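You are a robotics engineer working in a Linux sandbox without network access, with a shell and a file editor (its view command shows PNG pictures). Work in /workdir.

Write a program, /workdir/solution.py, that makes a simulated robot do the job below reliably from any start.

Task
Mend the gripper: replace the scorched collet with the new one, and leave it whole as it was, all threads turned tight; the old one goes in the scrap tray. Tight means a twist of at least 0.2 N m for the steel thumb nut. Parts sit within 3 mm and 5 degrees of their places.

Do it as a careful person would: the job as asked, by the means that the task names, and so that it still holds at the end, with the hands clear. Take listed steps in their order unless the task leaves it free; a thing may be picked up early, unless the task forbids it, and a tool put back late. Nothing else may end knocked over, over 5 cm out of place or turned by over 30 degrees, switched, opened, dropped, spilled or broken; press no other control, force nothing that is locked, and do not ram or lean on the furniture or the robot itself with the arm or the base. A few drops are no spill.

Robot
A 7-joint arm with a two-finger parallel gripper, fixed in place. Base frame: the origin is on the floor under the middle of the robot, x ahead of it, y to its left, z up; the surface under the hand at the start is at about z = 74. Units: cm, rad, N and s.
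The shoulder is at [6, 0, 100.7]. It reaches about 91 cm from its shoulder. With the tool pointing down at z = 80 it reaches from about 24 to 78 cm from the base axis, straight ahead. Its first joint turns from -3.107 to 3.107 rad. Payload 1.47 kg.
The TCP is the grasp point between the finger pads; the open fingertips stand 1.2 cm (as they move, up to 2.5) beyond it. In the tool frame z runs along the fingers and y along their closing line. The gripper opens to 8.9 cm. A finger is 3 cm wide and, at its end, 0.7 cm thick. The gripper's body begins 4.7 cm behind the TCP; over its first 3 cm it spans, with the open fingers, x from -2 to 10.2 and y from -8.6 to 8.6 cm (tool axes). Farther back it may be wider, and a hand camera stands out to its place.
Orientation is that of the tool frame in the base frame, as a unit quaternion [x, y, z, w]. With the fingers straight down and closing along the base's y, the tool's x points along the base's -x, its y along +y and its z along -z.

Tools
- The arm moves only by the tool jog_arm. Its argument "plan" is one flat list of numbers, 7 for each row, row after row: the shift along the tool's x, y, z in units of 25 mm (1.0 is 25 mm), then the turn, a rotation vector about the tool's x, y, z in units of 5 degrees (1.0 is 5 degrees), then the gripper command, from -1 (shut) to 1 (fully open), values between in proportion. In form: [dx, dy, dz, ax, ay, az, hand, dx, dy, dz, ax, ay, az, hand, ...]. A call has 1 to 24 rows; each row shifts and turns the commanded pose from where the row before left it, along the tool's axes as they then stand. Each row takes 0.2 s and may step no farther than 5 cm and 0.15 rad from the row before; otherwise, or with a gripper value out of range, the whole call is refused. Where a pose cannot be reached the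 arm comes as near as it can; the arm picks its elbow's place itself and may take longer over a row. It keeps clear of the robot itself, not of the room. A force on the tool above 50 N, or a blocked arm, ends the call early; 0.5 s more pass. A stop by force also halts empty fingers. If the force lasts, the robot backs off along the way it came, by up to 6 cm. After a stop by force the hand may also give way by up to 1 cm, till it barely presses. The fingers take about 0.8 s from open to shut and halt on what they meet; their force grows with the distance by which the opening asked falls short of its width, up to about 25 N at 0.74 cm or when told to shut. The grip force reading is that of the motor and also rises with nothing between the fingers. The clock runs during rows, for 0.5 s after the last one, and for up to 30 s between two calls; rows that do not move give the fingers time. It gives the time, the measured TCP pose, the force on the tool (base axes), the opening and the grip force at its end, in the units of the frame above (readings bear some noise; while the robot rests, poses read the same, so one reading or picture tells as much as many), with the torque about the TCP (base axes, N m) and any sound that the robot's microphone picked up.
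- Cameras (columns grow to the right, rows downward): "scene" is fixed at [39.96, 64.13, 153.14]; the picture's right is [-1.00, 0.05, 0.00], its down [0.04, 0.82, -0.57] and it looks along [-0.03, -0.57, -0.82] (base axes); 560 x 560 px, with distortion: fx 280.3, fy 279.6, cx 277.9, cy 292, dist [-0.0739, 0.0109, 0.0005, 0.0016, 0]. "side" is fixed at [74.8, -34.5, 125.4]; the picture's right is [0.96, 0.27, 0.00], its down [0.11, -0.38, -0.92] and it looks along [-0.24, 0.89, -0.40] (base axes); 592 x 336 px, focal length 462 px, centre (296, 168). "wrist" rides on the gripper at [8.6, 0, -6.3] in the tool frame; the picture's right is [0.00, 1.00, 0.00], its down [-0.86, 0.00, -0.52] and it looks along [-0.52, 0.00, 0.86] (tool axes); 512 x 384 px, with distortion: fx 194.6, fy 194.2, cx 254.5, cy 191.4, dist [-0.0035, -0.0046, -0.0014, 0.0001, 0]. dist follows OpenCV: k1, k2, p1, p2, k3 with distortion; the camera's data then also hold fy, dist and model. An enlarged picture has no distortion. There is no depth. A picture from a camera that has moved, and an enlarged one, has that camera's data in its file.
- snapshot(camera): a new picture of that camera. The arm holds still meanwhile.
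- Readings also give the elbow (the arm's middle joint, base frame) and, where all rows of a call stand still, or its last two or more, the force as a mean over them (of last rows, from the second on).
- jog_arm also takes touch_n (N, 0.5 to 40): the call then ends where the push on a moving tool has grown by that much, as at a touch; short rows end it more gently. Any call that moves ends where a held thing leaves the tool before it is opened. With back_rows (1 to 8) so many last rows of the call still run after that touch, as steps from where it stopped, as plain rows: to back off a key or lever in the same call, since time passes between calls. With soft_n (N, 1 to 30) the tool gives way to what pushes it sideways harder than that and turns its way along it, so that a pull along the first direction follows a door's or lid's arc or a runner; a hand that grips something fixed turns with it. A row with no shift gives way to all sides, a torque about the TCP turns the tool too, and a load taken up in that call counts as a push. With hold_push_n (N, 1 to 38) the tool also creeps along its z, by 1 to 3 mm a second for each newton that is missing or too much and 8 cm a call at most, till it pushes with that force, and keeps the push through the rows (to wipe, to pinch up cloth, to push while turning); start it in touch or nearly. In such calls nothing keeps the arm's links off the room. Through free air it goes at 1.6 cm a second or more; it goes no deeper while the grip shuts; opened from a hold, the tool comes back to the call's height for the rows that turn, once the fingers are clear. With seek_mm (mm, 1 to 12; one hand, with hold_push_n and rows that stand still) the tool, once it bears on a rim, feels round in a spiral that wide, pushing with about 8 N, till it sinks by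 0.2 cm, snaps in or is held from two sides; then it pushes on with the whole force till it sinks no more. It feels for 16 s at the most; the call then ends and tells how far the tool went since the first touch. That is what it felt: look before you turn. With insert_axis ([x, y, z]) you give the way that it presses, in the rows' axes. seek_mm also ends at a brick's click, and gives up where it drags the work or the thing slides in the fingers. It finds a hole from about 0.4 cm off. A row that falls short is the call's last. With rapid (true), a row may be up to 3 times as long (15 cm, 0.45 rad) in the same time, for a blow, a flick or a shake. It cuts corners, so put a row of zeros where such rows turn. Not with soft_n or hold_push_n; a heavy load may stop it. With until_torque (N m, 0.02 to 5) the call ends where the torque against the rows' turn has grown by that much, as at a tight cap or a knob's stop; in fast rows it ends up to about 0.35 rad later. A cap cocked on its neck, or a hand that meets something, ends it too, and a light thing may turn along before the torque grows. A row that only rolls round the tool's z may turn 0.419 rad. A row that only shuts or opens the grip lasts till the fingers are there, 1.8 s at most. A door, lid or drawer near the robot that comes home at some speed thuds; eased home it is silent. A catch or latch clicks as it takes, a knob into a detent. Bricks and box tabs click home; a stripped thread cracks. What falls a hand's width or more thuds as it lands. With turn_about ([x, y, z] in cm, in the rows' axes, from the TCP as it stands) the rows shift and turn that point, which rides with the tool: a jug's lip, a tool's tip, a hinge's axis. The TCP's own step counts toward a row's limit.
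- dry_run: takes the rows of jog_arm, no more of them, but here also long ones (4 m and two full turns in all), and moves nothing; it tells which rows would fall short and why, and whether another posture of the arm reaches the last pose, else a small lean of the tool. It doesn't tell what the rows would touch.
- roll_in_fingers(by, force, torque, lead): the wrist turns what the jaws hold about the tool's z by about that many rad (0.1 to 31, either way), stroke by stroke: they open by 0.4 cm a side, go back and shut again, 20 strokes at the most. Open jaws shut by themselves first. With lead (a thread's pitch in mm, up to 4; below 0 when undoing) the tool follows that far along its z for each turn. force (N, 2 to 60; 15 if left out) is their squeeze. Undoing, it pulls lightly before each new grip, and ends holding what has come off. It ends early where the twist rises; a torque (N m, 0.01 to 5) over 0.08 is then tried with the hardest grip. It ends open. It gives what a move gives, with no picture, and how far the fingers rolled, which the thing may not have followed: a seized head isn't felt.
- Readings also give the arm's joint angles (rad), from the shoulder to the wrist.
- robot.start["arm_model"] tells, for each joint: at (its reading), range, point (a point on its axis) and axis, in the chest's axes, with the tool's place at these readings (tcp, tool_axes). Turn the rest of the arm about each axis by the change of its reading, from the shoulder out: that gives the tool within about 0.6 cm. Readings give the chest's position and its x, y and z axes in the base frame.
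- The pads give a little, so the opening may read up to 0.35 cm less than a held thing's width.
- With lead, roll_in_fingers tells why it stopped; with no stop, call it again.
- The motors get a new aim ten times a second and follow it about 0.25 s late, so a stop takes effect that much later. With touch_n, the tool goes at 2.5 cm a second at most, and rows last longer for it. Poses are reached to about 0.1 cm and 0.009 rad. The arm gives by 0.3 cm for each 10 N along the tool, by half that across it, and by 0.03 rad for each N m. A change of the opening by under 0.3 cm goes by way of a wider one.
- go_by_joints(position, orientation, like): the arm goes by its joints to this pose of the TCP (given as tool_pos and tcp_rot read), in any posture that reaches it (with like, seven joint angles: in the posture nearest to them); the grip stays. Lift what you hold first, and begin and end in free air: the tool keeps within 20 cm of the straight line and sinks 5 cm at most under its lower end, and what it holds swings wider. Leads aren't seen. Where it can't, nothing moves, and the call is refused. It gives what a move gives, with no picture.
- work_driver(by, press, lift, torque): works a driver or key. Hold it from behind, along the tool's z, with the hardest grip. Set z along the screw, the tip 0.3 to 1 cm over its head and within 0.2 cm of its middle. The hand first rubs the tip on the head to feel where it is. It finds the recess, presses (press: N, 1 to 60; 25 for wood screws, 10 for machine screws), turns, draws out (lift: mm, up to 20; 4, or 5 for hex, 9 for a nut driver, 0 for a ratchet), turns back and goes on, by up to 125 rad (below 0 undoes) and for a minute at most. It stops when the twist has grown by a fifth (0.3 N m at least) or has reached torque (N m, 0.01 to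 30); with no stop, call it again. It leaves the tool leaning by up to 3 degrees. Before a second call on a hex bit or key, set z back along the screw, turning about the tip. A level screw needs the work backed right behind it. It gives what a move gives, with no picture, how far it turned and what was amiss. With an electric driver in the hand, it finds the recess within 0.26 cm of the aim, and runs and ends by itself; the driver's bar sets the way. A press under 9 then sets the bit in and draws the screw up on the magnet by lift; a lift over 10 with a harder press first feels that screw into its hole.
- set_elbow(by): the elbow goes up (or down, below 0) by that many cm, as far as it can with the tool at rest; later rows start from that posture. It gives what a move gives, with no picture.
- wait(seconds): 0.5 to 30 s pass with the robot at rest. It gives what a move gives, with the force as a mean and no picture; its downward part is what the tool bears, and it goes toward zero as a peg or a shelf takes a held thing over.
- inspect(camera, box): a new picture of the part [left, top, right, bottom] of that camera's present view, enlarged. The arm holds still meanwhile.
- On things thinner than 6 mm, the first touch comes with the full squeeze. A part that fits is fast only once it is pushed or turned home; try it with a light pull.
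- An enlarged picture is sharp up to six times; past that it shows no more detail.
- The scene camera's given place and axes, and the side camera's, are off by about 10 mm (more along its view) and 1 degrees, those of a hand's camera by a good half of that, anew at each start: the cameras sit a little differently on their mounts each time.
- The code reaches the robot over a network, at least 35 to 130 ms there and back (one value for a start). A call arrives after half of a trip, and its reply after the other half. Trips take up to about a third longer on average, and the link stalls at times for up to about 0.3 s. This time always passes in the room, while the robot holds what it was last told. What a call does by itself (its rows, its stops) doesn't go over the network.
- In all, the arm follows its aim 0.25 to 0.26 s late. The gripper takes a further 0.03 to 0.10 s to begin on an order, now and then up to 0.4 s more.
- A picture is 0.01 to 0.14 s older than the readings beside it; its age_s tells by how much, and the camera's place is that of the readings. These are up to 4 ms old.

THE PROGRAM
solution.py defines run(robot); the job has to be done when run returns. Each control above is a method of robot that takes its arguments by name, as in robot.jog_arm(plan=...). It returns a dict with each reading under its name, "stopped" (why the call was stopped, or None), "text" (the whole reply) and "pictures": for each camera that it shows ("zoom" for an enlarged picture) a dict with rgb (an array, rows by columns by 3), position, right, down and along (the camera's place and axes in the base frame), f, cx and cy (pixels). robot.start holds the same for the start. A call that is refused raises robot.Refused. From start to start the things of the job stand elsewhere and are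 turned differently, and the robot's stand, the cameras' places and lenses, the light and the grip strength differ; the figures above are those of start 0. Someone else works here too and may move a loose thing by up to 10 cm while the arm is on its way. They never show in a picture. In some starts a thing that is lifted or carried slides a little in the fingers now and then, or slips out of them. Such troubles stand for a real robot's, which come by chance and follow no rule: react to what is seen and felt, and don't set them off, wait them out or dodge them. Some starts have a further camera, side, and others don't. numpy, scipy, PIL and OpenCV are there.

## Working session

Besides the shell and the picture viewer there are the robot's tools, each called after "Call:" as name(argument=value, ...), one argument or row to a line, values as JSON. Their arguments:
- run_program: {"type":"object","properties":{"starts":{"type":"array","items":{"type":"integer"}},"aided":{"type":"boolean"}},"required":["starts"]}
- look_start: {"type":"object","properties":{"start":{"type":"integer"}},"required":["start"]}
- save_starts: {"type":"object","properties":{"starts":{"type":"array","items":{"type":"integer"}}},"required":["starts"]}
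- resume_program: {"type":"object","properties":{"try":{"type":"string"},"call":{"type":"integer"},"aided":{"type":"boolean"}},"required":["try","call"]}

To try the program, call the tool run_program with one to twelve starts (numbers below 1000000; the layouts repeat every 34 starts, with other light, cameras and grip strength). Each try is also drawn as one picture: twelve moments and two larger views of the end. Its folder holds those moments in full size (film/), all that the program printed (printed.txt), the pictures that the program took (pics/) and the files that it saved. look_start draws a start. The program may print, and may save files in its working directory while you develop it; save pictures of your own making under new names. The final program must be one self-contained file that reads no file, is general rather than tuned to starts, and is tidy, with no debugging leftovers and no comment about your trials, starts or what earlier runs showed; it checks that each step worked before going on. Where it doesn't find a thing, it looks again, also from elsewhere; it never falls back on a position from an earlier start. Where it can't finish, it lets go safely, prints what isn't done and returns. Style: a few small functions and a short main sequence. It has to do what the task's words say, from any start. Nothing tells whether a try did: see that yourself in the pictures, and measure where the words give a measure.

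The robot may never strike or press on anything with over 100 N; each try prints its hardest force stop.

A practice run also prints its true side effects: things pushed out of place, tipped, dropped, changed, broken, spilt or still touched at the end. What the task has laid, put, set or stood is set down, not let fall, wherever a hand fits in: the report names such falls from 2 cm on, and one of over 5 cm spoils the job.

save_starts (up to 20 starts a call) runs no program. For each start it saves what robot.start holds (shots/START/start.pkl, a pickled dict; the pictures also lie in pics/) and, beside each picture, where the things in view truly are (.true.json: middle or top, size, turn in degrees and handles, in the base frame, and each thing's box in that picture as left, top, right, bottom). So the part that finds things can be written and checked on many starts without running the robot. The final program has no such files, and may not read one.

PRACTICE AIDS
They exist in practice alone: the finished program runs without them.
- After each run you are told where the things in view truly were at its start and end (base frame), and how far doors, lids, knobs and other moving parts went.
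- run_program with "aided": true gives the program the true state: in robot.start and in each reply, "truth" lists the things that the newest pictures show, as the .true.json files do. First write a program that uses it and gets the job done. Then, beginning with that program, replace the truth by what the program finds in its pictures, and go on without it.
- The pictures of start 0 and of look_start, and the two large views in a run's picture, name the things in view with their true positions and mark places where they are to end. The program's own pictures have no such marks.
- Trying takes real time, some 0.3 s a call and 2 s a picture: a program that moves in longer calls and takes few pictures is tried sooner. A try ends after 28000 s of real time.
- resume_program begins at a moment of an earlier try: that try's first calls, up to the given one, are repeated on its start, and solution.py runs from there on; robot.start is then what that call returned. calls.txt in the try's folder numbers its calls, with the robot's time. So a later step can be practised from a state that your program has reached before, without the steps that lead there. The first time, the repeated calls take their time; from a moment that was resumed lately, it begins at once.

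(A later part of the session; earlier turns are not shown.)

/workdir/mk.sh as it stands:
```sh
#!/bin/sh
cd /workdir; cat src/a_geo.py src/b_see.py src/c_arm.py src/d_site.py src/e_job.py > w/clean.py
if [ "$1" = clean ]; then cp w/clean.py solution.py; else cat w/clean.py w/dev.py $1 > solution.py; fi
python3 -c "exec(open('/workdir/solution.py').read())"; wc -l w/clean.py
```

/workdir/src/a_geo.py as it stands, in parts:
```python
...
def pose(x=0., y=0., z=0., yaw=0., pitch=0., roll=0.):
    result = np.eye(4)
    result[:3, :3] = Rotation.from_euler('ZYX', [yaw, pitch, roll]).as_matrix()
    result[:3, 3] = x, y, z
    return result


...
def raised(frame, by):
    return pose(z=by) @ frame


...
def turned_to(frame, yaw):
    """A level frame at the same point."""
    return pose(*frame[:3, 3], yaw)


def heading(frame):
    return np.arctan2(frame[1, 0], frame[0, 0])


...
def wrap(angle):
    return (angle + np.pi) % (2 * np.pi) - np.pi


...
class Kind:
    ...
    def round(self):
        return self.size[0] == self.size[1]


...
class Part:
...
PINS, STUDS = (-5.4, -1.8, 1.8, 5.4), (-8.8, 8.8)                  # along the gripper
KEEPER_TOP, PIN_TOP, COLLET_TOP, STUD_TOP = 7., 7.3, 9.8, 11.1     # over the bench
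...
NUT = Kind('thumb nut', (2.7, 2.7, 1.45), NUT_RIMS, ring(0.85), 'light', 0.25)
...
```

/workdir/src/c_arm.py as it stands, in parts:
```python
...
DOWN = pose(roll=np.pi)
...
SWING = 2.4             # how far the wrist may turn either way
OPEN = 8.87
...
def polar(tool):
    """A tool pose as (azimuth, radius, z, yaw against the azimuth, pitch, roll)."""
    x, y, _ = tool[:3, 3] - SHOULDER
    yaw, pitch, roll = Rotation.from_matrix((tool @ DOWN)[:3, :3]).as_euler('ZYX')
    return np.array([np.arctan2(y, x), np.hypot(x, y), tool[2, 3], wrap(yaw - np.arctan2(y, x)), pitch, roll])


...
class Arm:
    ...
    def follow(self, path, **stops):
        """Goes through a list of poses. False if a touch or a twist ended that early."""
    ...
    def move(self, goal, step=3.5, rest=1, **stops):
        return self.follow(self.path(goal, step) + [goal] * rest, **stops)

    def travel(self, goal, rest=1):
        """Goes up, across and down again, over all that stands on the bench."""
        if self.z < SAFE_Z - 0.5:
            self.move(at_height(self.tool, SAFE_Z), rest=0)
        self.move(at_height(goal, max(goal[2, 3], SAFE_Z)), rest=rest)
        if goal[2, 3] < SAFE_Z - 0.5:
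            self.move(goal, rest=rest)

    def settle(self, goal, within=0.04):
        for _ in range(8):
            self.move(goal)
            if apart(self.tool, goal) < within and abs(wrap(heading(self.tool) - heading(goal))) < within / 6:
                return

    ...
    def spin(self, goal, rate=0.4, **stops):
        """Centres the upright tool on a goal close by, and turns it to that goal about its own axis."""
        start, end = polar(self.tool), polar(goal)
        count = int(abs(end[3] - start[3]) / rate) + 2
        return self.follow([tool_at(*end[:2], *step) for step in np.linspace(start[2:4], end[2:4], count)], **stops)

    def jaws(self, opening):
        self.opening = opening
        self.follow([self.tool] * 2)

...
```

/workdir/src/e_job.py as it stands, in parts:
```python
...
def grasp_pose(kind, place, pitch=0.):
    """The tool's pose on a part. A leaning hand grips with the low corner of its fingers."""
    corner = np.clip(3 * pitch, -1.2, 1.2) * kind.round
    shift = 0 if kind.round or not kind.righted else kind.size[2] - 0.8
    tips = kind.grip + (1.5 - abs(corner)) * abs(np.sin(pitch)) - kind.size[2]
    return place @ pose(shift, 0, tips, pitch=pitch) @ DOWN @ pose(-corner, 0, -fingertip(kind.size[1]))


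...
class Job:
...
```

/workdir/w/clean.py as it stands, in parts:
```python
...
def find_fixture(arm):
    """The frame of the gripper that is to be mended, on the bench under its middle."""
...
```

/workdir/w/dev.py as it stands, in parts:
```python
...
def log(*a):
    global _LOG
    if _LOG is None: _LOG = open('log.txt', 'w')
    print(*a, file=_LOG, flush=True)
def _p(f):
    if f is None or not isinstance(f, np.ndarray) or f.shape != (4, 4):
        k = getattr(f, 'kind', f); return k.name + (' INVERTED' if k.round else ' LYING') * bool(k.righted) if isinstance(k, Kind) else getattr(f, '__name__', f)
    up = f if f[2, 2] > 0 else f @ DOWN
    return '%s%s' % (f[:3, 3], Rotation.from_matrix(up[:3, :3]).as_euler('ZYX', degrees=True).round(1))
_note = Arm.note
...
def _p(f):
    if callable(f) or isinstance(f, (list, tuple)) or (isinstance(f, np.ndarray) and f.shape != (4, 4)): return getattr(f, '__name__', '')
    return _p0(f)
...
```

```bash
cd /workdir && awk '/SEAT 809.3/{p=1} /RELEASE 922/{exit} p' runs/017_start2/log.txt | cut -c1-200
```

```text
 SEAT 809.3
  HAUL 809.3 [57.77 34.86 85.87][171.5   0.    0. ]
     . 810.2 [46.83 13.83 82.32][18.6 -0.2  0.1] F [0.1, 0.6, -0.3] Tz -0.02 w 2.68 27.9 q3 0.302 q7 0.038 ez 129.42 
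     . 815.8 [50.66 27.75 82.14][171.1   0.1   0.2] F [-0.3, -0.5, 0.6] Tz -0.01 w 2.68 27.7 q3 0.656 q7 -2.162 ez 125.0 
     . 817.0 [50.45 27.77 89.51][171.6  -0.2   0.2] F [0.1, 0.1, -0.8] Tz -0.01 w 2.68 27.2 q3 0.731 q7 -2.248 ez 127.12 
     . 818.8 [57.7  34.67 89.49][171.2   0.3  -0.1] F [0.3, -0.1, -0.9] Tz 0.03 w 2.68 28.4 q3 0.639 q7 -2.159 ez 120.8 
   shot 38 [177, 211, 319, 317]
     fit   <lambda>   -> [0.337, 0.006, 0.384, -0.0, -0.093, -0.001] 0.91 (0.0s)
     fit   <lambda>   -> [-0.008, 0.006, 0.0, -0.0, -0.0, -0.0] 0.91 (0.0s)
  measure thumb nut [57.76 34.66 88.28][171.2   0.3  -0.1] -> moved [-0.01  0.01  0.  ][-0. -0. -0.] ERR [ 0.07 -0.04 -0.05] yaw -8.0 tilt 1 (0.5s)
     . 820.4 [57.7  34.97 88.13][171.7  -0.2   0.1] F [0.1, -1.0, -0.8] Tz 0.01 w 2.68 28.0 q3 0.632 q7 -2.161 ez 120.32 
     . 821.4 [57.82 34.89 88.09][171.2   0.3  -0.1] F [-0.2, 1.2, -0.6] Tz -0.01 w 2.68 27.6 q3 0.63 q7 -2.152 ez 120.75 
     . 822.4 [57.74 34.98 88.23][171.7  -0.2   0. ] F [0.3, 0.1, 0.6] Tz -0.03 w 2.68 28.0 q3 0.634 q7 -2.161 ez 120.38 
     . 823.4 [57.65 34.84 87.99][171.2  -0.2   0.1] F [-0.4, 0.2, -0.6] Tz -0.01 w 2.68 28.0 q3 0.632 q7 -2.154 ez 120.7 
     . 824.4 [57.75 34.9  88.07][171.7   0.3  -0.1] F [-1.0, 0.2, 0.4] Tz 0.0 w 2.68 27.8 q3 0.632 q7 -2.159 ez 120.53 
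     . 825.4 [57.74 34.89 88.11][171.2  -0.2   0.1] F [-0.5, 0.0, -0.5] Tz 0.0 w 2.68 27.5 q3 0.63 q7 -2.154 ez 120.47 
   settle [57.71 34.88 88.08][171.5   0.    0. ] -> off [0.03 0.01 0.03] (0.0s)
     . 827.5 [57.76 34.86 87.03][171.2  -0.2   0.1] F [0.0, -0.8, -0.2] Tz 0.01 w 2.68 27.5 q3 0.625 q7 -2.15 ez 120.0 {'stopped': "stopped in row 8: the force on the tool changed by as much as was as
     . 828.9 [57.76 34.86 87.03][171.2  -0.2   0.1] F [-0.4, -0.7, -0.7] Tz 0.04 w 2.68 27.9 q3 0.625 q7 -2.15 ez 120.0 {'stopped': "stopped in row 3: the force on the tool changed by as much as was a
   feel 86.67943729121242 -> False z 87.03 (0.0s)
     . 830.1 [57.76 34.87 87.04][171.2  -0.2   0.1] F [-0.7, 0.0, 0.5] Tz -0.01 w 4.08 0.1 q3 0.625 q7 -2.15 ez 120.0 
     . 831.1 [57.8  34.77 87.15][171.2  -0.2   0.1] F [0.2, 0.4, -1.0] Tz 0.04 w 4.08 0.0 q3 0.625 q7 -2.152 ez 120.28 
     . 832.5 [57.89 34.83 87.16][171.7  -0.2   0. ] F [0.8, 2.3, 0.8] Tz 0.01 w 2.7 28.0 q3 0.627 q7 -2.161 ez 120.3 
     . 836.4 [57.81 34.99 87.05][-104.     0.     0.3] F [2.0, 2.0, 0.3] Tz 0.02 w 2.7 28.3 q3 -0.236 q7 2.321 ez 121.3 
     . 837.6 [57.77 34.95 87.02][-104.     0.     0.3] F [-1.0, 0.0, 0.5] Tz 0.01 w 4.1 0.1 q3 -0.236 q7 2.321 ez 121.65 
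     . 841.0 [57.75 34.78 87.07][171.9   0.    0.1] F [0.9, 0.1, 0.7] Tz 0.06 w 4.1 0.0 q3 0.623 q7 -2.161 ez 120.15 
     . 842.2 [57.68 34.87 87.07][171.6   0.    0. ] F [-1.1, 1.6, 0.3] Tz 0.02 w 2.68 27.8 q3 0.623 q7 -2.155 ez 120.44 
     . 846.0 [57.73 34.79 86.99][-103.6    0.1    0.1] F [1.8, -0.8, 3.2] Tz 0.02 w 2.68 28.2 q3 -0.239 q7 2.309 ez 121.49 
     . 847.2 [57.66 34.83 86.84][-103.6    0.1    0.1] F [-0.6, -0.5, 0.2] Tz 0.01 w 4.08 0.1 q3 -0.239 q7 2.311 ez 121.49 
     . 850.6 [57.74 34.89 87.02][171.9   0.1   0.1] F [-0.8, -0.1, 0.3] Tz -0.04 w 4.08 0.1 q3 0.621 q7 -2.157 ez 120.29 
     . 852.0 [57.7  34.88 86.99][171.3   0.    0.2] F [-0.1, 0.5, 0.0] Tz 0.06 w 2.63 27.5 q3 0.62 q7 -2.15 ez 120.29 
     . 855.8 [57.76 34.8  86.89][-103.7   -0.    -0.2] F [-3.9, 0.1, 1.7] Tz 0.02 w 2.63 28.2 q3 -0.241 q7 2.306 ez 121.42 
     . 857.6 [57.76 34.8  86.89][-103.8   -0.    -0.2] F [-0.5, -0.5, 0.1] Tz -0.04 w 4.17 0.0 q3 -0.241 q7 2.309 ez 121.42 
     . 861.0 [57.99 34.91 87.05][172.    0.1  -0.5] F [0.1, -0.3, 0.3] Tz 0.03 w 4.17 0.0 q3 0.623 q7 -2.168 ez 120.15 
     . 862.4 [57.99 34.81 86.99][171.9  -0.   -0.3] F [0.2, -0.9, 0.2] Tz 0.03 w 2.64 27.9 q3 0.62 q7 -2.164 ez 120.15 
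     . 866.6 [57.82 35.08 86.9 ][-103.8    0.     0. ] F [1.0, 2.4, 2.4] Tz 0.02 w 2.58 28.1 q3 -0.241 q7 2.314 ez 121.3 
     . 867.8 [57.77 34.91 86.75][-103.3   -0.1   -0.1] F [-0.7, -0.3, 0.4] Tz 0.01 w 4.12 0.2 q3 -0.239 q7 2.304 ez 121.44 
     . 871.0 [57.72 34.87 86.89][171.5   0.2   0.1] F [-0.3, -0.4, -0.2] Tz 0.02 w 4.12 0.1 q3 0.618 q7 -2.15 ez 120.36 
     . 872.4 [57.72 34.88 86.91][171.4   0.2   0.1] F [0.7, -0.6, 0.6] Tz 0.04 w 2.7 27.8 q3 0.616 q7 -2.15 ez 120.36 
     . 876.2 [57.77 34.83 86.83][-103.8    0.2   -0.1] F [0.2, -0.6, 2.9] Tz 0.02 w 2.62 28.3 q3 -0.243 q7 2.307 ez 121.32 
     . 877.4 [57.77 34.85 86.76][-103.8    0.2   -0.1] F [0.3, -0.1, 0.5] Tz -0.03 w 4.17 0.1 q3 -0.241 q7 2.307 ez 121.32 
     . 881.0 [57.84 34.92 86.91][171.7   0.1   0.2] F [0.3, -0.8, 0.2] Tz 0.0 w 4.17 0.0 q3 0.614 q7 -2.155 ez 120.14 
     . 882.4 [57.83 34.87 86.91][171.6   0.    0.3] F [-0.2, -0.6, -0.4] Tz -0.02 w 2.69 28.1 q3 0.614 q7 -2.155 ez 120.0 
     . 886.6 [57.78 34.9  86.82][-104.     0.2   -0. ] F [0.6, 0.0, 2.8] Tz -0.01 w 2.69 28.0 q3 -0.246 q7 2.311 ez 121.49 
     . 887.9 [57.7  34.86 86.57][-103.8    0.2   -0. ] F [-0.4, -0.2, -0.3] Tz 0.02 w 4.07 0.0 q3 -0.244 q7 2.307 ez 121.36 
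     . 891.2 [57.7  34.81 86.85][171.9   0.2   0.1] F [-0.2, 0.6, 0.4] Tz -0.01 w 4.07 0.1 q3 0.618 q7 -2.161 ez 120.25 
     . 892.6 [57.79 34.86 86.8 ][171.9   0.2   0.1] F [0.5, 1.0, 0.8] Tz 0.04 w 2.68 27.7 q3 0.616 q7 -2.159 ez 120.42 
     . 896.6 [57.78 34.89 86.73][-104.2   -0.    -0.3] F [1.2, -1.4, 2.3] Tz 0.02 w 2.68 27.8 q3 -0.246 q7 2.314 ez 121.4 
     . 898.2 [57.78 34.89 86.73][-104.4   -0.2   -0.3] F [0.7, 0.1, -0.8] Tz 0.01 w 4.07 0.0 q3 -0.246 q7 2.318 ez 121.4 
     . 901.6 [57.65 34.88 86.55][172.2  -0.   -0.3] F [0.7, 0.3, 0.0] Tz 0.05 w 4.07 0.1 q3 0.623 q7 -2.164 ez 120.21 
     . 903.0 [57.72 34.88 86.54][172.3   0.1  -0.4] F [-0.6, 1.1, 0.4] Tz 0.03 w 2.69 27.4 q3 0.621 q7 -2.166 ez 120.21 
     . 907.2 [57.78 34.82 86.46][-104.3    0.     0. ] F [3.7, 1.3, -0.8] Tz 0.06 w 2.69 27.9 q3 -0.25 q7 2.314 ez 121.35 
     . 908.4 [57.65 34.81 86.46][-103.8    0.     0. ] F [-0.2, -0.4, 0.2] Tz 0.0 w 4.09 0.1 q3 -0.246 q7 2.307 ez 121.35 
     . 912.0 [57.8  34.83 86.54][171.7   0.    0.2] F [-1.2, 0.2, -0.5] Tz 0.0 w 4.09 0.1 q3 0.614 q7 -2.157 ez 119.96 
     . 913.4 [57.83 34.84 86.58][171.7   0.    0.2] F [-1.6, 0.1, 0.3] Tz 0.0 w 2.67 27.9 q3 0.614 q7 -2.157 ez 119.96 
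     . 916.1 [57.95 34.91 86.68][16.1 -0.1 -0. ] F [0.2, -0.3, 0.2] Tz 0.04 w 2.67 27.4 q3 0.126 q7 0.36 ez 121.42 {'stopped': 'stopped in row 11: the torque grew by the amount asked; the commanded po
 screw thumb nut 0.22 0.33 -> 41.11 (0.2s)
     . 917.4 [57.96 34.92 86.68][16.1  0.3  0. ] F [-0.4, -0.1, 0.5] Tz 0.0 w 4.18 0.1 q3 0.127 q7 0.358 ez 121.41 
     . 919.0 [57.78 34.9  86.59][-35.2   0.1   0.1] F [0.2, -0.3, -0.3] Tz -0.02 w 4.18 0.0 q3 -0.031 q7 1.192 ez 121.44 
     . 920.3 [57.78 34.88 86.62][-35.2   0.1  -0. ] F [-0.4, -0.1, 0.2] Tz 0.01 w 2.63 28.3 q3 -0.031 q7 1.192 ez 121.38 
     . 922.7 [57.79 34.84 86.64][103.   -0.2  -0.3] F [-1.0, 2.1, 2.3] Tz -0.03 w 2.63 28.1 q3 0.401 q7 -1.049 ez 121.21 
```

```bash
cd /workdir && ls runs | tr '\n' ' '; ls runs/017_start2; tail -12 runs/017_start2/calls.txt | cut -c1-200; grep -il "crack" runs/*/*.txt | head; for r in runs/01[0-6]*; do echo $r; grep -i '^ *screw\|^tighten \|^ *run_down\|^ *turn_nut' $r/log.txt | head -12 | cut -c1-120; done
```

```text
003_start0 004_start0 005_start0 006_start0 007_start0 007_start5 008_start5 009_start5 010_start1 010_start2 010_start3 010_start4 010_start6 010_start7 011_start1 011_start2 012_start2 012_start4 012_start7 013_start1 013_start2 013_start4 013_start6 013_start8 013_start9 014_start1 014_start2 014_start4 014_start6 014_start8 014_start9 015_start1 015_start2 015_start8 015_start9 016_start2 016_start9 017_start2 017_start9 calls.txt
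film
film.png
log.txt
pics
printed.txt
shots.pkl
solution.py
530 1088.1 s jog_arm
531 1091.5 s jog_arm
532 1092.9 s jog_arm
533 1097.5 s jog_arm
534 1098.7 s jog_arm
535 1102.2 s jog_arm
536 1103.6 s jog_arm
537 1107.4 s jog_arm
538 1108.7 s jog_arm
539 1110.1 s jog_arm
540 1111.5 s jog_arm
541 1116.5 s jog_arm
runs/010_start1
runs/010_start2
runs/010_start3
runs/010_start4
runs/010_start6
runs/010_start7
runs/011_start1
runs/011_start2
runs/012_start2
runs/012_start4
runs/012_start7
runs/013_start1
runs/013_start2
runs/013_start4
runs/013_start6
runs/013_start8
runs/013_start9
runs/014_start1
runs/014_start2
runs/014_start4
runs/014_start6
runs/014_start8
runs/014_start9
runs/015_start1
runs/015_start2
runs/015_start8
runs/015_start9
runs/016_start2
 RUN_DOWN 805.5
 RUN_DOWN 891.9
TIGHTEN 954.9 thumb nut 0.2
TIGHTEN RAISED Trouble("a thumb nut doesn't get tight")
runs/016_start9
```

```bash
cd /workdir && awk '/SEAT 801.5/{p=1} /SEAT 932/{exit} p' runs/017_start9/log.txt | grep '^     \.' | tail -32| cut -c1-200; awk '/SEAT 965.9/{p=1} p' runs/017_start9/log.txt | grep -v '^     \.' | grep -v '^     fit' | head -30 | cut -c1-200;  awk '/UNSCREW 156/{p=1} /SET_DOWN/{if(p)exit} p' runs/017_start9/log.txt | cut -c1-150
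```

```text
     . 862.4 [57.77 34.86 86.64][172.4  -0.1   0.1] F [2.0, 3.2, 0.1] Tz -0.01 w 2.64 27.6 q3 0.908 q7 -2.047 ez 117.9 
     . 866.3 [57.78 34.9  86.55][-104.     0.1   -0.1] F [3.0, 5.7, -4.0] Tz 0.04 w 2.64 28.0 q3 0.065 q7 2.431 ez 121.26 
     . 867.9 [57.79 34.9  86.56][-104.2    0.1   -0.1] F [-0.1, 0.3, 1.0] Tz -0.02 w 4.1 0.1 q3 0.065 q7 2.435 ez 121.26 
     . 871.3 [57.78 34.73 87.12][171.9  -0.1   0.4] F [0.8, 0.6, 0.4] Tz 0.0 w 4.1 0.1 q3 0.902 q7 -2.046 ez 118.47 
     . 872.7 [57.74 34.87 87.21][171.9   0.    0.1] F [0.9, 2.4, -0.3] Tz 0.0 w 2.68 28.4 q3 0.902 q7 -2.046 ez 118.47 
     . 876.5 [57.76 34.83 87.08][-103.6    0.     0. ] F [-2.5, 1.0, 4.7] Tz 0.05 w 2.59 28.1 q3 0.059 q7 2.423 ez 121.34 
     . 878.0 [57.75 34.83 87.08][-103.6    0.     0. ] F [-0.5, -0.3, 1.0] Tz -0.03 w 4.1 0.1 q3 0.059 q7 2.424 ez 121.75 
     . 881.4 [57.74 34.68 86.22][171.7   0.1   0.3] F [0.0, 0.0, 0.1] Tz -0.03 w 4.1 0.0 q3 0.894 q7 -2.035 ez 118.23 
     . 882.8 [57.77 34.87 86.3 ][171.7   0.2   0.1] F [-0.1, 2.5, -0.4] Tz 0.03 w 2.64 27.4 q3 0.894 q7 -2.035 ez 118.19 
     . 887.0 [57.79 34.84 86.31][-104.     0.1   -0.2] F [3.9, 5.0, -3.3] Tz 0.05 w 2.6 27.8 q3 0.052 q7 2.421 ez 121.55 
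     . 888.5 [57.79 34.84 86.31][-104.     0.1   -0.3] F [0.5, 0.3, 0.7] Tz -0.01 w 4.11 0.0 q3 0.051 q7 2.421 ez 121.55 
     . 891.9 [57.74 34.76 87.01][171.9   0.4   0.1] F [0.8, 0.7, 0.9] Tz 0.02 w 4.11 0.0 q3 0.897 q7 -2.042 ez 118.55 
     . 893.3 [57.77 34.87 87.01][171.9   0.3  -0. ] F [1.5, 2.5, -0.5] Tz 0.02 w 2.69 28.1 q3 0.895 q7 -2.04 ez 118.55 
     . 897.1 [57.8  34.92 86.88][-104.1   -0.1   -0.2] F [-1.0, 2.4, 4.6] Tz 0.09 w 2.62 27.9 q3 0.049 q7 2.428 ez 121.66 
     . 898.7 [57.85 34.92 86.86][-104.    -0.1   -0.2] F [-0.5, -0.5, 0.3] Tz 0.01 w 4.12 0.1 q3 0.049 q7 2.426 ez 121.37 
     . 902.0 [57.78 34.65 86.22][171.9   0.1   0.2] F [0.3, -0.1, 0.2] Tz -0.02 w 4.12 0.0 q3 0.887 q7 -2.042 ez 118.34 
     . 903.4 [57.76 34.86 86.3 ][171.9   0.2   0.1] F [1.7, 3.3, 0.7] Tz 0.02 w 2.63 27.4 q3 0.887 q7 -2.042 ez 118.19 
     . 908.5 [57.77 34.74 86.3 ][-90.9  -0.4   0.1] F [-0.4, -0.3, 0.9] Tz -0.06 w 2.58 27.5 q3 0.084 q7 2.217 ez 121.34 {'stopped': 'stopped in row 16: the torque grew by the amount asked; the comman
     . 909.7 [57.73 34.77 86.33][-90.9  -0.4   0.1] F [-0.2, 0.7, -0.3] Tz 0.0 w 4.12 0.0 q3 0.084 q7 2.217 ez 121.34 
     . 911.2 [57.85 34.84 86.58][-34.7   0.1   0.1] F [0.1, 0.2, 0.1] Tz -0.04 w 4.12 0.0 q3 0.251 q7 1.293 ez 121.37 
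     . 912.5 [57.83 34.82 86.57][-35.2   0.1  -0. ] F [-2.1, -0.3, 0.0] Tz 0.03 w 2.65 28.0 q3 0.25 q7 1.3 ez 121.37 
     . 914.7 [57.74 34.98 86.58][102.5  -0.3  -0. ] F [-1.6, 1.2, -0.1] Tz -0.21 w 2.71 27.7 q3 0.651 q7 -0.937 ez 119.87 
     . 915.9 [57.83 34.92 86.6 ][103.1  -0.4   0. ] F [0.3, -0.6, 0.4] Tz -0.03 w 4.09 0.0 q3 0.653 q7 -0.948 ez 119.81 
     . 916.8 [57.71 34.92 89.99][103.1  -0.4   0. ] F [-0.4, 0.1, 0.1] Tz 0.03 w 4.09 0.1 q3 0.667 q7 -0.963 ez 120.52 
     . 920.0 [33.91 29.62 91.01][ 46.6 -30.8  -0.3] F [0.0, 0.3, -0.1] Tz -0.04 w 4.09 0.1 q3 0.887 q7 -0.754 ez 127.7 
     . 921.3 [33.92 29.63 91.01][ 46.7 -30.8  -0.2] F [0.2, 0.1, 0.2] Tz 0.03 w 4.09 0.1 q3 0.887 q7 -0.754 ez 127.7 
     . 923.1 [39.66 35.17 89.96][46.3 -0.2 -0.2] F [-0.1, 0.5, -0.3] Tz -0.02 w 4.09 0.2 q3 1.923 q7 -0.283 ez 127.62 
     . 924.7 [39.59 35.25 78.79][46.2 -0.2 -0.2] F [-0.2, 0.1, 0.0] Tz 0.01 w 4.09 0.1 q3 2.187 q7 -0.469 ez 123.63 
     . 925.6 [39.46 35.23 78.88][46.8  0.3  0.2] F [0.7, 0.7, -0.4] Tz -0.01 w 4.09 0.0 q3 2.189 q7 -0.478 ez 123.69 
     . 928.0 [39.31 35.23 76.79][46.7  0.4  0.3] F [-0.1, 0.8, -0.5] Tz -0.04 w 4.09 0.1 q3 2.238 q7 -0.511 ez 122.98 
     . 929.5 [39.31 35.23 76.8 ][46.7  0.4  0.3] F [0.2, 0.3, 0.2] Tz 0.0 w 2.68 28.3 q3 2.238 q7 -0.51 ez 122.98 
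     . 932.7 [39.31 35.24 81.41][46.7  0.4  0.3] F [0.2, 0.6, -0.2] Tz 0.02 w 2.68 28.2 q3 2.131 q7 -0.429 ez 125.03 
 SEAT 965.9
  HAUL 965.9 [70.23 22.42 85.9 ][156.7   0.    0. ]
   shot 44 [191, 198, 323, 297]
  measure thumb nut [70.29 22.41 88.54][156.7   0.2  -0.4] -> moved [ 0.02  0.   -0.  ][ 0.  0. -0.] ERR [ 0.08 -0.08  0.02] yaw -152.0 tilt 1 (0.4s)
   settle [70.16 22.45 88.19][156.7  -0.    0. ] -> off [0.01 0.02 0.03] (0.0s)
   feel 86.79199494851294 -> False z 87.51 (0.0s)
   feel 89.69455424459865 0.4 -> True z 89.59 (0.0s)
   shot 45 [191, 198, 323, 297]
  measure thumb nut [70.24 22.55 88.29][157.    0.1  -0. ] -> moved [ 0.01 -0.01  0.  ][0. 0. 0.] ERR [ 0.03 -0.04  0.07] yaw -152.0 tilt 2 (0.4s)
   settle [70.17 22.43 88.19][156.7  -0.    0. ] -> off [-0.02 -0.03 -0.  ] (0.0s)
   feel 86.79194433024242 -> False z 87.52 (0.0s)
   feel 89.69470473485674 0.4 -> True z 89.73 (0.0s)
   shot 46 [191, 198, 323, 297]
  measure thumb nut [70.17 22.33 88.43][156.5   0.1  -0. ] -> moved [ 0. -0.  0.][ 0.  0. -0.] ERR [-0.03  0.04  0.01] yaw -153.0 tilt 2 (0.4s)
   settle [70.04 22.49 88.19][156.7  -0.    0. ] -> off [-0.01  0.03 -0.01] (0.0s)
   feel 86.79186565542075 -> False z 87.50 (0.0s)
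   feel 89.70128934651525 0.4 -> True z 89.71 (0.0s)
   shot 47 [191, 198, 323, 297]
  measure thumb nut [70.23 22.49 88.41][156.5   0.2  -0.4] -> moved [ 0.   -0.01  0.  ][ 0.  0. -0.] ERR [ 0.03  0.   -0.01] yaw -153.0 tilt 2 (0.4s)
   settle [70.31 22.36 88.19][156.7  -0.    0. ] -> off [ 0.01 -0.03 -0.03] (0.0s)
   feel 86.7917487143559 -> False z 87.73 (0.0s)
   feel 89.69217818917585 0.4 -> True z 89.77 (0.0s)
   shot 48 [191, 198, 323, 297]
  measure thumb nut [70.48 22.3  88.47][157.    0.    0.1] -> moved [-0.09  0.01  0.  ][ 0.  0. -0.] ERR [ 0.16 -0.05  0.05] yaw -155.0 tilt 2 (0.4s)
   settle [70.04 22.33 88.19][156.7  -0.    0. ] -> off [ 0.01 -0.02 -0.01] (0.0s)
   feel 86.79158314375681 -> False z 87.52 (0.0s)
   feel 89.69734160788717 0.4 -> True z 89.65 (0.0s)
   shot 49 [191, 199, 323, 298]
  measure thumb nut [70.32 22.43 88.35][156.8   0.2  -0.2] -> moved [0.   0.01 0.  ][0. 0. 0.] ERR [ 0.12 -0.08  0.03] yaw -155.0 tilt 2 (0.4s)
   settle [70.16 22.61 88.19][156.7  -0.    0. ] -> off [-0.04 -0.    0.05] (0.0s)
 UNSCREW 156.1 thumb nut
     . 157.3 [70.33 22.4  86.66][-118.2   -0.1    0.1] F [0.3, 0.3, -0.4] Tz -0.03 w 4.09 0.0 q3 0.188 q7 2.47 ez 115.67 
     . 158.3 [70.23 22.5  86.54][-118.2   -0.1    0.1] F [-0.3, -0.6, -0.1] Tz -0.03 w 4.09 0.0 q3 0.188 q7 2.471 ez 115.49 
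     . 159.6 [70.26 22.48 86.55][-118.2   -0.1    0.2] F [-0.3, -0.7, 0.4] Tz -0.01 w 2.64 27.8 q3 0.188 q7 2.471 ez 115.49 
     . 162.8 [70.27 22.37 86.63][156.9  -0.1  -0.1] F [2.8, 1.8, -0.4] Tz -0.03 w 2.59 27.7 q3 0.942 q7 -2.082 ez 112.45 
     . 164.4 [70.27 22.37 86.63][157.   -0.2  -0.2] F [4.6, 0.4, -1.2] Tz 0.03 w 2.59 28.0 q3 0.941 q7 -2.086 ez 112.45 {'stopped': "stopped in row 5:
     . 166.1 [70.27 22.38 86.63][157.2  -0.2  -0.2] F [-0.5, -0.5, 0.5] Tz -0.02 w 4.13 0.1 q3 0.941 q7 -2.089 ez 112.45 
     . 169.5 [70.19 22.39 86.77][-119.     0.3    0. ] F [-0.2, 0.3, 1.2] Tz 0.01 w 4.13 0.0 q3 0.178 q7 2.477 ez 116.06 
     . 170.9 [70.22 22.38 86.74][-119.     0.3    0. ] F [1.0, -1.2, 0.1] Tz -0.01 w 2.64 27.9 q3 0.178 q7 2.477 ez 115.65 
     . 174.2 [70.19 22.43 86.81][157.    0.2   0.1] F [1.0, -1.3, 1.6] Tz 0.03 w 2.62 28.3 q3 0.922 q7 -2.086 ez 112.35 
     . 175.9 [70.2  22.43 86.81][157.    0.1   0.1] F [-0.2, -1.4, 0.1] Tz 0.03 w 2.62 28.1 q3 0.92 q7 -2.087 ez 112.65 {'stopped': "stopped in row 5:
     . 177.0 [70.18 22.5  86.84][157.    0.1   0.1] F [0.6, -0.5, 0.2] Tz -0.01 w 4.12 0.1 q3 0.92 q7 -2.086 ez 112.65 
     . 180.4 [70.19 22.36 86.77][-118.6   -0.    -0.2] F [-0.7, 0.0, 0.2] Tz 0.01 w 4.12 0.0 q3 0.169 q7 2.464 ez 115.85 
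     . 181.8 [70.17 22.37 86.7 ][-118.5    0.    -0.3] F [1.2, 0.0, 0.5] Tz -0.03 w 2.67 27.9 q3 0.171 q7 2.464 ez 115.85 
     . 185.9 [70.19 22.42 86.78][156.7   0.2  -0. ] F [0.2, 0.4, -2.7] Tz 0.01 w 2.64 28.3 q3 0.922 q7 -2.08 ez 112.69 
     . 187.3 [70.19 22.42 86.78][156.7   0.1  -0. ] F [-2.1, -0.1, 0.9] Tz 0.01 w 2.64 28.3 q3 0.92 q7 -2.08 ez 112.51 {'stopped': "stopped in row 4: 
     . 189.2 [70.21 22.4  86.67][156.7   0.1  -0. ] F [0.7, 0.2, -0.1] Tz 0.02 w 4.12 0.1 q3 0.92 q7 -2.08 ez 112.51 
     . 192.4 [70.29 22.41 86.87][-118.2    0.    -0.3] F [0.5, 0.1, -0.2] Tz 0.02 w 4.12 0.1 q3 0.176 q7 2.463 ez 115.61 
     . 193.7 [70.26 22.44 86.85][-118.2   -0.1   -0.2] F [-1.4, 0.1, -0.3] Tz -0.03 w 2.67 27.6 q3 0.178 q7 2.461 ez 115.61 
     . 196.9 [70.17 22.44 86.93][157.   -0.   -0.1] F [-2.6, 0.2, 1.6] Tz -0.02 w 2.64 27.9 q3 0.888 q7 -2.1 ez 112.78 
     . 198.5 [70.17 22.44 86.93][156.9   0.1  -0. ] F [-0.2, 0.7, 0.2] Tz 0.02 w 2.64 27.8 q3 0.92 q7 -2.084 ez 112.82 {'stopped': "stopped in row 5: 
     . 199.8 [70.17 22.44 86.94][156.8   0.1  -0. ] F [0.1, -1.2, 0.5] Tz -0.02 w 4.13 0.1 q3 0.92 q7 -2.084 ez 112.82 
     . 203.3 [70.34 22.37 87.04][-118.5   -0.1    0.1] F [-0.7, -0.2, 0.7] Tz -0.01 w 4.13 0.1 q3 0.185 q7 2.471 ez 115.56 
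     . 204.6 [70.24 22.45 86.91][-118.4   -0.1   -0.1] F [-2.1, 1.2, -0.2] Tz 0.0 w 2.71 28.3 q3 0.185 q7 2.47 ez 115.56 
     . 208.0 [70.15 22.43 87.  ][157.3  -0.1  -0.1] F [-2.4, 1.9, -0.1] Tz -0.01 w 2.65 27.6 q3 0.901 q7 -2.101 ez 112.95 
     . 209.5 [70.15 22.43 87.  ][157.   -0.1  -0.1] F [0.2, 1.5, -0.5] Tz 0.03 w 2.65 27.8 q3 0.897 q7 -2.098 ez 112.95 {'stopped': "stopped in row 5:
     . 210.7 [70.24 22.37 87.01][157.   -0.1  -0.1] F [0.3, 0.0, -1.3] Tz 0.01 w 4.12 0.0 q3 0.895 q7 -2.101 ez 112.67 
     . 214.1 [70.27 22.36 86.96][-118.8   -0.2    0.1] F [-0.7, 0.2, 0.0] Tz -0.01 w 4.12 0.1 q3 0.117 q7 2.454 ez 115.74 
     . 215.4 [70.25 22.48 86.95][-118.2   -0.2    0.1] F [-2.1, 0.2, -0.6] Tz 0.0 w 2.69 28.0 q3 0.119 q7 2.445 ez 115.61 
     . 218.7 [70.2  22.4  87.05][156.6   0.1  -0.1] F [-0.6, 2.1, -1.4] Tz 0.0 w 2.63 27.6 q3 0.89 q7 -2.089 ez 112.97 
     . 220.1 [70.2  22.4  87.06][156.5   0.1  -0.2] F [-2.1, 0.7, 1.1] Tz 0.05 w 2.63 28.0 q3 0.888 q7 -2.091 ez 112.97 {'stopped': "stopped in row 4:
     . 221.4 [70.15 22.34 87.06][156.5   0.1  -0.2] F [-0.1, -0.1, 0.5] Tz 0.02 w 4.12 0.0 q3 0.888 q7 -2.089 ez 113.07 
     . 224.7 [70.33 22.43 87.04][-118.5   -0.3    0.1] F [1.0, 0.3, 0.1] Tz 0.02 w 4.12 0.1 q3 0.122 q7 2.45 ez 115.74 
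     . 226.1 [70.27 22.52 87.04][-118.5   -0.3   -0. ] F [-3.6, 0.6, 0.4] Tz -0.02 w 2.66 27.7 q3 0.124 q7 2.45 ez 115.57 
     . 229.6 [70.23 22.41 87.11][157.3  -0.1  -0.1] F [-1.0, 3.1, -0.2] Tz 0.02 w 2.63 27.5 q3 0.857 q7 -2.117 ez 113.04 
     . 231.2 [70.23 22.4  87.11][157.5  -0.   -0.2] F [-0.5, 0.9, -0.2] Tz 0.0 w 2.63 28.3 q3 0.857 q7 -2.121 ez 113.04 {'stopped': "stopped in row 5:
     . 232.5 [70.29 22.27 87.13][157.   -0.   -0.2] F [-0.9, 0.0, 0.2] Tz 0.02 w 4.09 0.0 q3 0.855 q7 -2.115 ez 113.04 
     . 235.9 [70.23 22.31 87.1 ][-118.5   -0.3    0.2] F [1.0, 0.0, -0.3] Tz 0.01 w 4.09 0.0 q3 0.075 q7 2.433 ez 115.86 
     . 237.3 [70.18 22.37 87.1 ][-118.4   -0.3    0.1] F [-0.9, 1.0, -0.3] Tz 0.02 w 2.71 28.4 q3 0.077 q7 2.433 ez 115.86 
     . 240.7 [70.2  22.44 87.21][157.2  -0.1  -0.1] F [-2.6, 0.0, 0.4] Tz 0.02 w 2.71 27.9 q3 0.855 q7 -2.117 ez 112.73 
     . 242.8 [70.26 22.53 88.13][156.8  -0.   -0.1] F [-1.1, 0.2, -0.4] Tz -0.02 w 2.71 28.3 q3 0.853 q7 -2.114 ez 113.35 
     . 244.6 [70.25 22.49 89.78][156.8  -0.    0. ] F [0.8, -0.2, -0.5] Tz -0.03 w 2.71 28.4 q3 0.853 q7 -2.124 ez 113.58 
   feel 89.74270342936917 0.4 -> True z 89.78 (0.0s)
  roomiest  thumb nut -> [39.56 35.3  76.84][46.4  0.   0. ] polar [ 0.81 48.71 76.84  0.    0.    0.  ] reach 23.8 (0.0s)
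```

```bash
cd /workdir && cat > w/x1.py <<'EOF'
def _run(robot):
    job = Job(robot); arm = job.arm
    job.fixture = find_fixture(arm)
    home = job.fixture @ pose(STUDS[1], 0, COLLET_TOP + NUT.size[2])
    home = turned_to(home, polar(home)[0] - SWING)
    nut = Part(NUT, home, home)
    arm.jaws(4.1)
    above = raised(grasp_pose(NUT, turned_to(home, polar(home)[0])), 4)
    arm.travel(above)
    def raw(steps, **k):
        rows = [[*s[:3, 3] / 2.5, *Rotation.from_matrix(s[:3, :3]).as_rotvec(degrees=True) / 5, 2 * arm.opening / OPEN - 1] for s in steps]
        r = robot.jog_arm(plan=np.ravel(rows).round(5).tolist(), **k); _note(arm, r); return r
    rng = np.random.default_rng(0)
    C = arm.tool.copy()
    for i in range(30):
        g = above @ pose(*rng.uniform(-.5, .5, 3) * (1 if i < 15 else 0.1), rng.uniform(-.1, .1) * (1 if i < 15 else 0.1))
        raw([inv(C) @ g, np.eye(4)]); C = g
        log('E1', i, _p(inv(C) @ arm.tool @ DOWN))
    log('--- big spins, tracked command')
    for i in range(8):
        for_ = 2.4 if i == 0 else 4.8 * (-1) ** i
        n = int(abs(for_) / 0.4) + 1
        st = [pose(yaw=for_ / n)] * n
        raw(st + [np.eye(4)]); C = C @ pose(yaw=for_)
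        log('E2', i, _p(inv(C) @ arm.tool @ DOWN))
    log('--- torque tests')
    g = grasp_pose(NUT, turned_to(home, polar(home)[0] + 2.0))
    arm.settle(raised(g, 2)); arm.settle(g)
    for rate, n, tq in ((0.11, 8, .22), (0.11, 16, .22), (0.33, 6, .22), (0.2, 9, .22), (0.15, 12, .22), (0.33, 6, .22), (0.11, 16, .22), (0.2, 9, .15), (0.05, 20, .22), (0.11, 16, .27), (0.11, 16, .33)):
        arm.jaws(0); y0 = heading(arm.tool)
        r = raw([pose(yaw=rate)] * n, until_torque=tq)
        log('E3', rate, n, tq, 'turned %.2f' % -wrap(heading(arm.tool) - y0), r['torque'], r['stopped'] and r['stopped'][:60], 'w', r['gripper_width'])
        arm.jaws(4.1); arm.spin(g); arm.settle(g, 0.08)
    log(r['text'])
    log('--- blocked')
    arm.move(raised(g, 3)); arm.opening = 0.01; arm.follow([arm.tool] * 6)
    top = turned_to(raised(home, 2.5), heading(g)) @ DOWN
    arm.settle(raised(top, 0.3))
    for i in range(6):
        r = raw([pose(z=0.15), np.eye(4)]); log('E4 down', arm.z, r['contact_force'])
    r = raw([np.eye(4)] * 2); log('E4 still', arm.z, r['contact_force'])
    r = raw([pose(z=-1), np.eye(4)]); log('E4 up 1', arm.z, r['contact_force'])
    r = raw([pose(z=-1), np.eye(4)]); log('E4 up 1', arm.z, r['contact_force'])
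    arm.move(raised(arm.tool, 8))
EOF
./mk.sh w/x1.py
```

```text
951 w/clean.py
```

Call:
run_program(
  starts=[2],
  aided=true,
)

```text
start 2: the program ran to its end; ended at 253 s after 166 calls; force stops 0; side effects: none; picture: runs/018_start2/film.png
truly, at the start (base frame, cm): collet middle [60.2, 32.5, 81.8], turned -45.0 degrees; new collet middle [81.7, 22.8, 76.0], turned -35.0 degrees; collet middle [65.3, 27.4, 81.8], turned -45.0 degrees; collet middle [67.8, 24.8, 81.8], turned -45.0 degrees; silver keeper plate middle [64.0, 28.6, 80.6], turned -45.0 degrees; black stripper plate middle [64.0, 28.6, 83.4], turned -45.0 degrees; white spacer middle [57.8, 34.9, 82.0], turned -45.0 degrees; white spacer middle [70.2, 22.4, 82.0], turned -45.0 degrees; steel thumb nut middle [57.8, 34.9, 84.5], turned -45.0 degrees; steel thumb nut middle [70.2, 22.4, 84.5], turned -45.0 degrees; scorched collet middle [62.7, 29.9, 81.8], turned -45.0 degrees; scrap top [41.3, 48.1, 74.4], turned -31.0 degrees
truly, at the end (base frame, cm): collet middle [60.2, 32.5, 81.8], turned -45.0 degrees; new collet middle [81.7, 22.8, 76.0], turned -35.0 degrees; collet middle [65.3, 27.4, 81.8], turned -45.0 degrees; collet middle [67.8, 24.8, 81.8], turned -45.0 degrees; silver keeper plate middle [64.0, 28.6, 80.6], turned -45.0 degrees; black stripper plate middle [64.0, 28.7, 83.4], turned -45.0 degrees; white spacer middle [57.8, 34.9, 82.0], turned -45.0 degrees; white spacer middle [70.2, 22.4, 82.0], turned -45.0 degrees; steel thumb nut middle [57.8, 34.9, 84.5], turned -45.0 degrees; steel thumb nut middle [70.2, 22.4, 84.5], turned -162.0 degrees; scorched collet middle [62.7, 29.9, 81.8], turned -45.0 degrees; scrap top [41.3, 48.1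, 74.4], turned -31.0 degrees; leaflet middle [78.4, 50.7, 87.3], turned -48.0 degrees; scrap tray middle [41.3, 48.1, 75.5], turned -31.0 degrees
```

```bash
cd /workdir && awk '/^E1 0/{p=1} p' runs/018_start2/log.txt | grep -v '^     \.\|settle' | cut -c1-700
```

```text
E1 0 [-0.02 -0.1   0.1 ][-0.2  0.2 -0.3]
E1 1 [-0.06  0.01 -0.02][ 0.1  0.2 -0.3]
E1 2 [0.05 0.07 0.04][-0.1  0.2 -0.3]
E1 3 [-0.02  0.05  0.07][-0.1  0.2 -0.3]
E1 4 [-0.02 -0.01  0.1 ][-0.2  0.1 -0.2]
E1 5 [-0.1   0.09 -0.03][ 0.1  0.1 -0.2]
E1 6 [-0.18  0.05  0.05][-0.2  0.2 -0.4]
E1 7 [-0.13 -0.04 -0.11][-0.2  0.2 -0.2]
E1 8 [-0.1   0.   -0.14][ 0.2  0.3 -0.2]
E1 9 [-0.09  0.01 -0.05][ 0.1  0.2 -0.2]
E1 10 [-0.03 -0.05 -0.02][-0.1  0.1 -0.2]
E1 11 [ 0.01 -0.07 -0.02][-0.   0.1 -0.2]
E1 12 [-0.05 -0.08 -0.04][-0.   0.1 -0.2]
E1 13 [-0.14 -0.12 -0.02][-0.1 -0.  -0.2]
E1 14 [-0.1  -0.15 -0.02][ 0.1 -0.  -0.2]
E1 15 [-0.05 -0.   -0.09][-0.3 -0.  -0.2]
E1 16 [-0.04 -0.07  0.02][-0.2 -0.  -0.2]
E1 17 [-0.05 -0.01 -0.03][-0.1 -0.  -0.2]
E1 18 [-0.06 -0.09 -0.02][-0.  -0.  -0.2]
E1 19 [-0.07 -0.1  -0.06][-0.1 -0.  -0.2]
E1 20 [-0.   -0.05 -0.08][ 0.   0.1 -0.2]
E1 21 [ 0.03 -0.06 -0.11][-0.1  0.1 -0.2]
E1 22 [-0.06 -0.07 -0.02][-0.2  0.1 -0.2]
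E1 23 [-0.04 -0.09 -0.02][-0.2 -0.  -0.2]
E1 24 [-0.06 -0.09 -0.01][-0.  -0.  -0.2]
E1 25 [-0.08 -0.13 -0.01][-0.1  0.1 -0.2]
E1 26 [-0.07 -0.04  0.04][-0.1 -0.  -0.2]
E1 27 [-0.04 -0.07  0.01][-0.   0.1 -0.2]
E1 28 [ 0.01 -0.11  0.04][-0.1  0.1 -0.2]
E1 29 [-0.14 -0.12  0.08][-0.1 -0.  -0.2]
--- big spins, tracked command
E2 0 [-0.07  0.01  0.01][0.1 0.2 0.1]
E2 1 [ 0.09  0.03 -0.04][ 0.1 -0.   0.1]
E2 2 [-0.01  0.15 -0.  ][-0.  -0.1  0.2]
E2 3 [ 0.05  0.02 -0.02][ 0.1 -0.4 -0.2]
E2 4 [-0.07  0.14  0.01][0.1 0.2 0.1]
E2 5 [0.07 0.06 0.04][-0.2 -0.3  0.2]
E2 6 [ 0.03  0.16 -0.02][0.1 0.1 0.4]
E2 7 [ 0.03 -0.01 -0.02][-0.  -0.1  0.1]
--- torque tests
E3 0.11 8 0.22 turned 0.88 [-0.05, 0.03, 0.01] None w 2.65
E3 0.11 16 0.22 turned 0.77 [0.07, 0.05, -0.09] stopped in row 8: the torque grew by the amount asked; the c w 2.62
E3 0.33 6 0.22 turned 0.31 [-0.08, -0.03, -0.09] stopped in row 2: the torque grew by the amount asked; the c w 2.6
E3 0.2 9 0.22 turned 0.43 [0.03, 0.03, -0.16] stopped in row 3: the torque grew by the amount asked; the c w 2.61
E3 0.15 12 0.22 turned 0.03 [-0.08, 0.02, -0.08] stopped in row 2: the torque grew by the amount asked; the c w 2.6
E3 0.33 6 0.22 turned 0.04 [0.03, -0.01, -0.16] stopped in row 2: the torque grew by the amount asked; the c w 2.59
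E3 0.11 16 0.22 turned 0.05 [0.11, -0.05, -0.16] stopped in row 2: the torque grew by the amount asked; the c w 2.58
E3 0.2 9 0.15 turned 0.03 [0.08, -0.08, -0.15] stopped in row 2: the torque grew by the amount asked; the c w 2.61
E3 0.05 20 0.22 turned 0.05 [-0.02, 0.01, -0.17] stopped in row 3: the torque grew by the amount asked; the c w 2.61
E3 0.11 16 0.27 turned 0.07 [-0.05, 0.01, -0.11] stopped in row 2: the torque grew by the amount asked; the c w 2.59
E3 0.11 16 0.33 turned 0.20 [-0.01, -0.02, -0.13] stopped in row 3: the torque grew by the amount asked; the c w 2.61
t: 227.8
tool_pos: [70.24, 22.38, 86.62]
tcp_rot: [0.481, 0.877, 0.001, 0.0]
contact_force: [0.7, 0.6, 0.4]
torque: [-0.01, -0.02, -0.13]
gripper_width: 2.61
grasp_force: 28.4
joint angles: [0.171, 0.874, 0.293, 1.066, -0.237, 1.229, -1.696]
elbow: [31.17, 5.93, 115.51]
joints allow a turn about the tool's z of: [5.061, -1.396]
chest position: [-0.0, 0.0, 100.7]
chest axes: [[1.0, 0.0, 0.0], [0.0, 1.0, 0.0], [0.0, 0.0, 1.0]]
stopped in row 3: the torque grew by the amount asked; the commanded pose is now the measured one
--- blocked
E4 down 87.83 [0.1, 0.9, 0.3]
E4 down 87.73 [-0.2, 0.2, 0.5]
E4 down 87.67 [-0.5, -0.2, 2.2]
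E4 down 87.67 [-1.0, -0.8, 3.9]
E4 down 87.67 [-0.2, 0.4, 4.6]
E4 down 87.67 [-0.5, 0.5, 5.8]
E4 still 87.67 [-4.4, -0.2, 8.4]
E4 up 1 88.15 [-0.3, -0.7, 0.5]
E4 up 1 89.14 [0.4, -0.1, 0.6]
```

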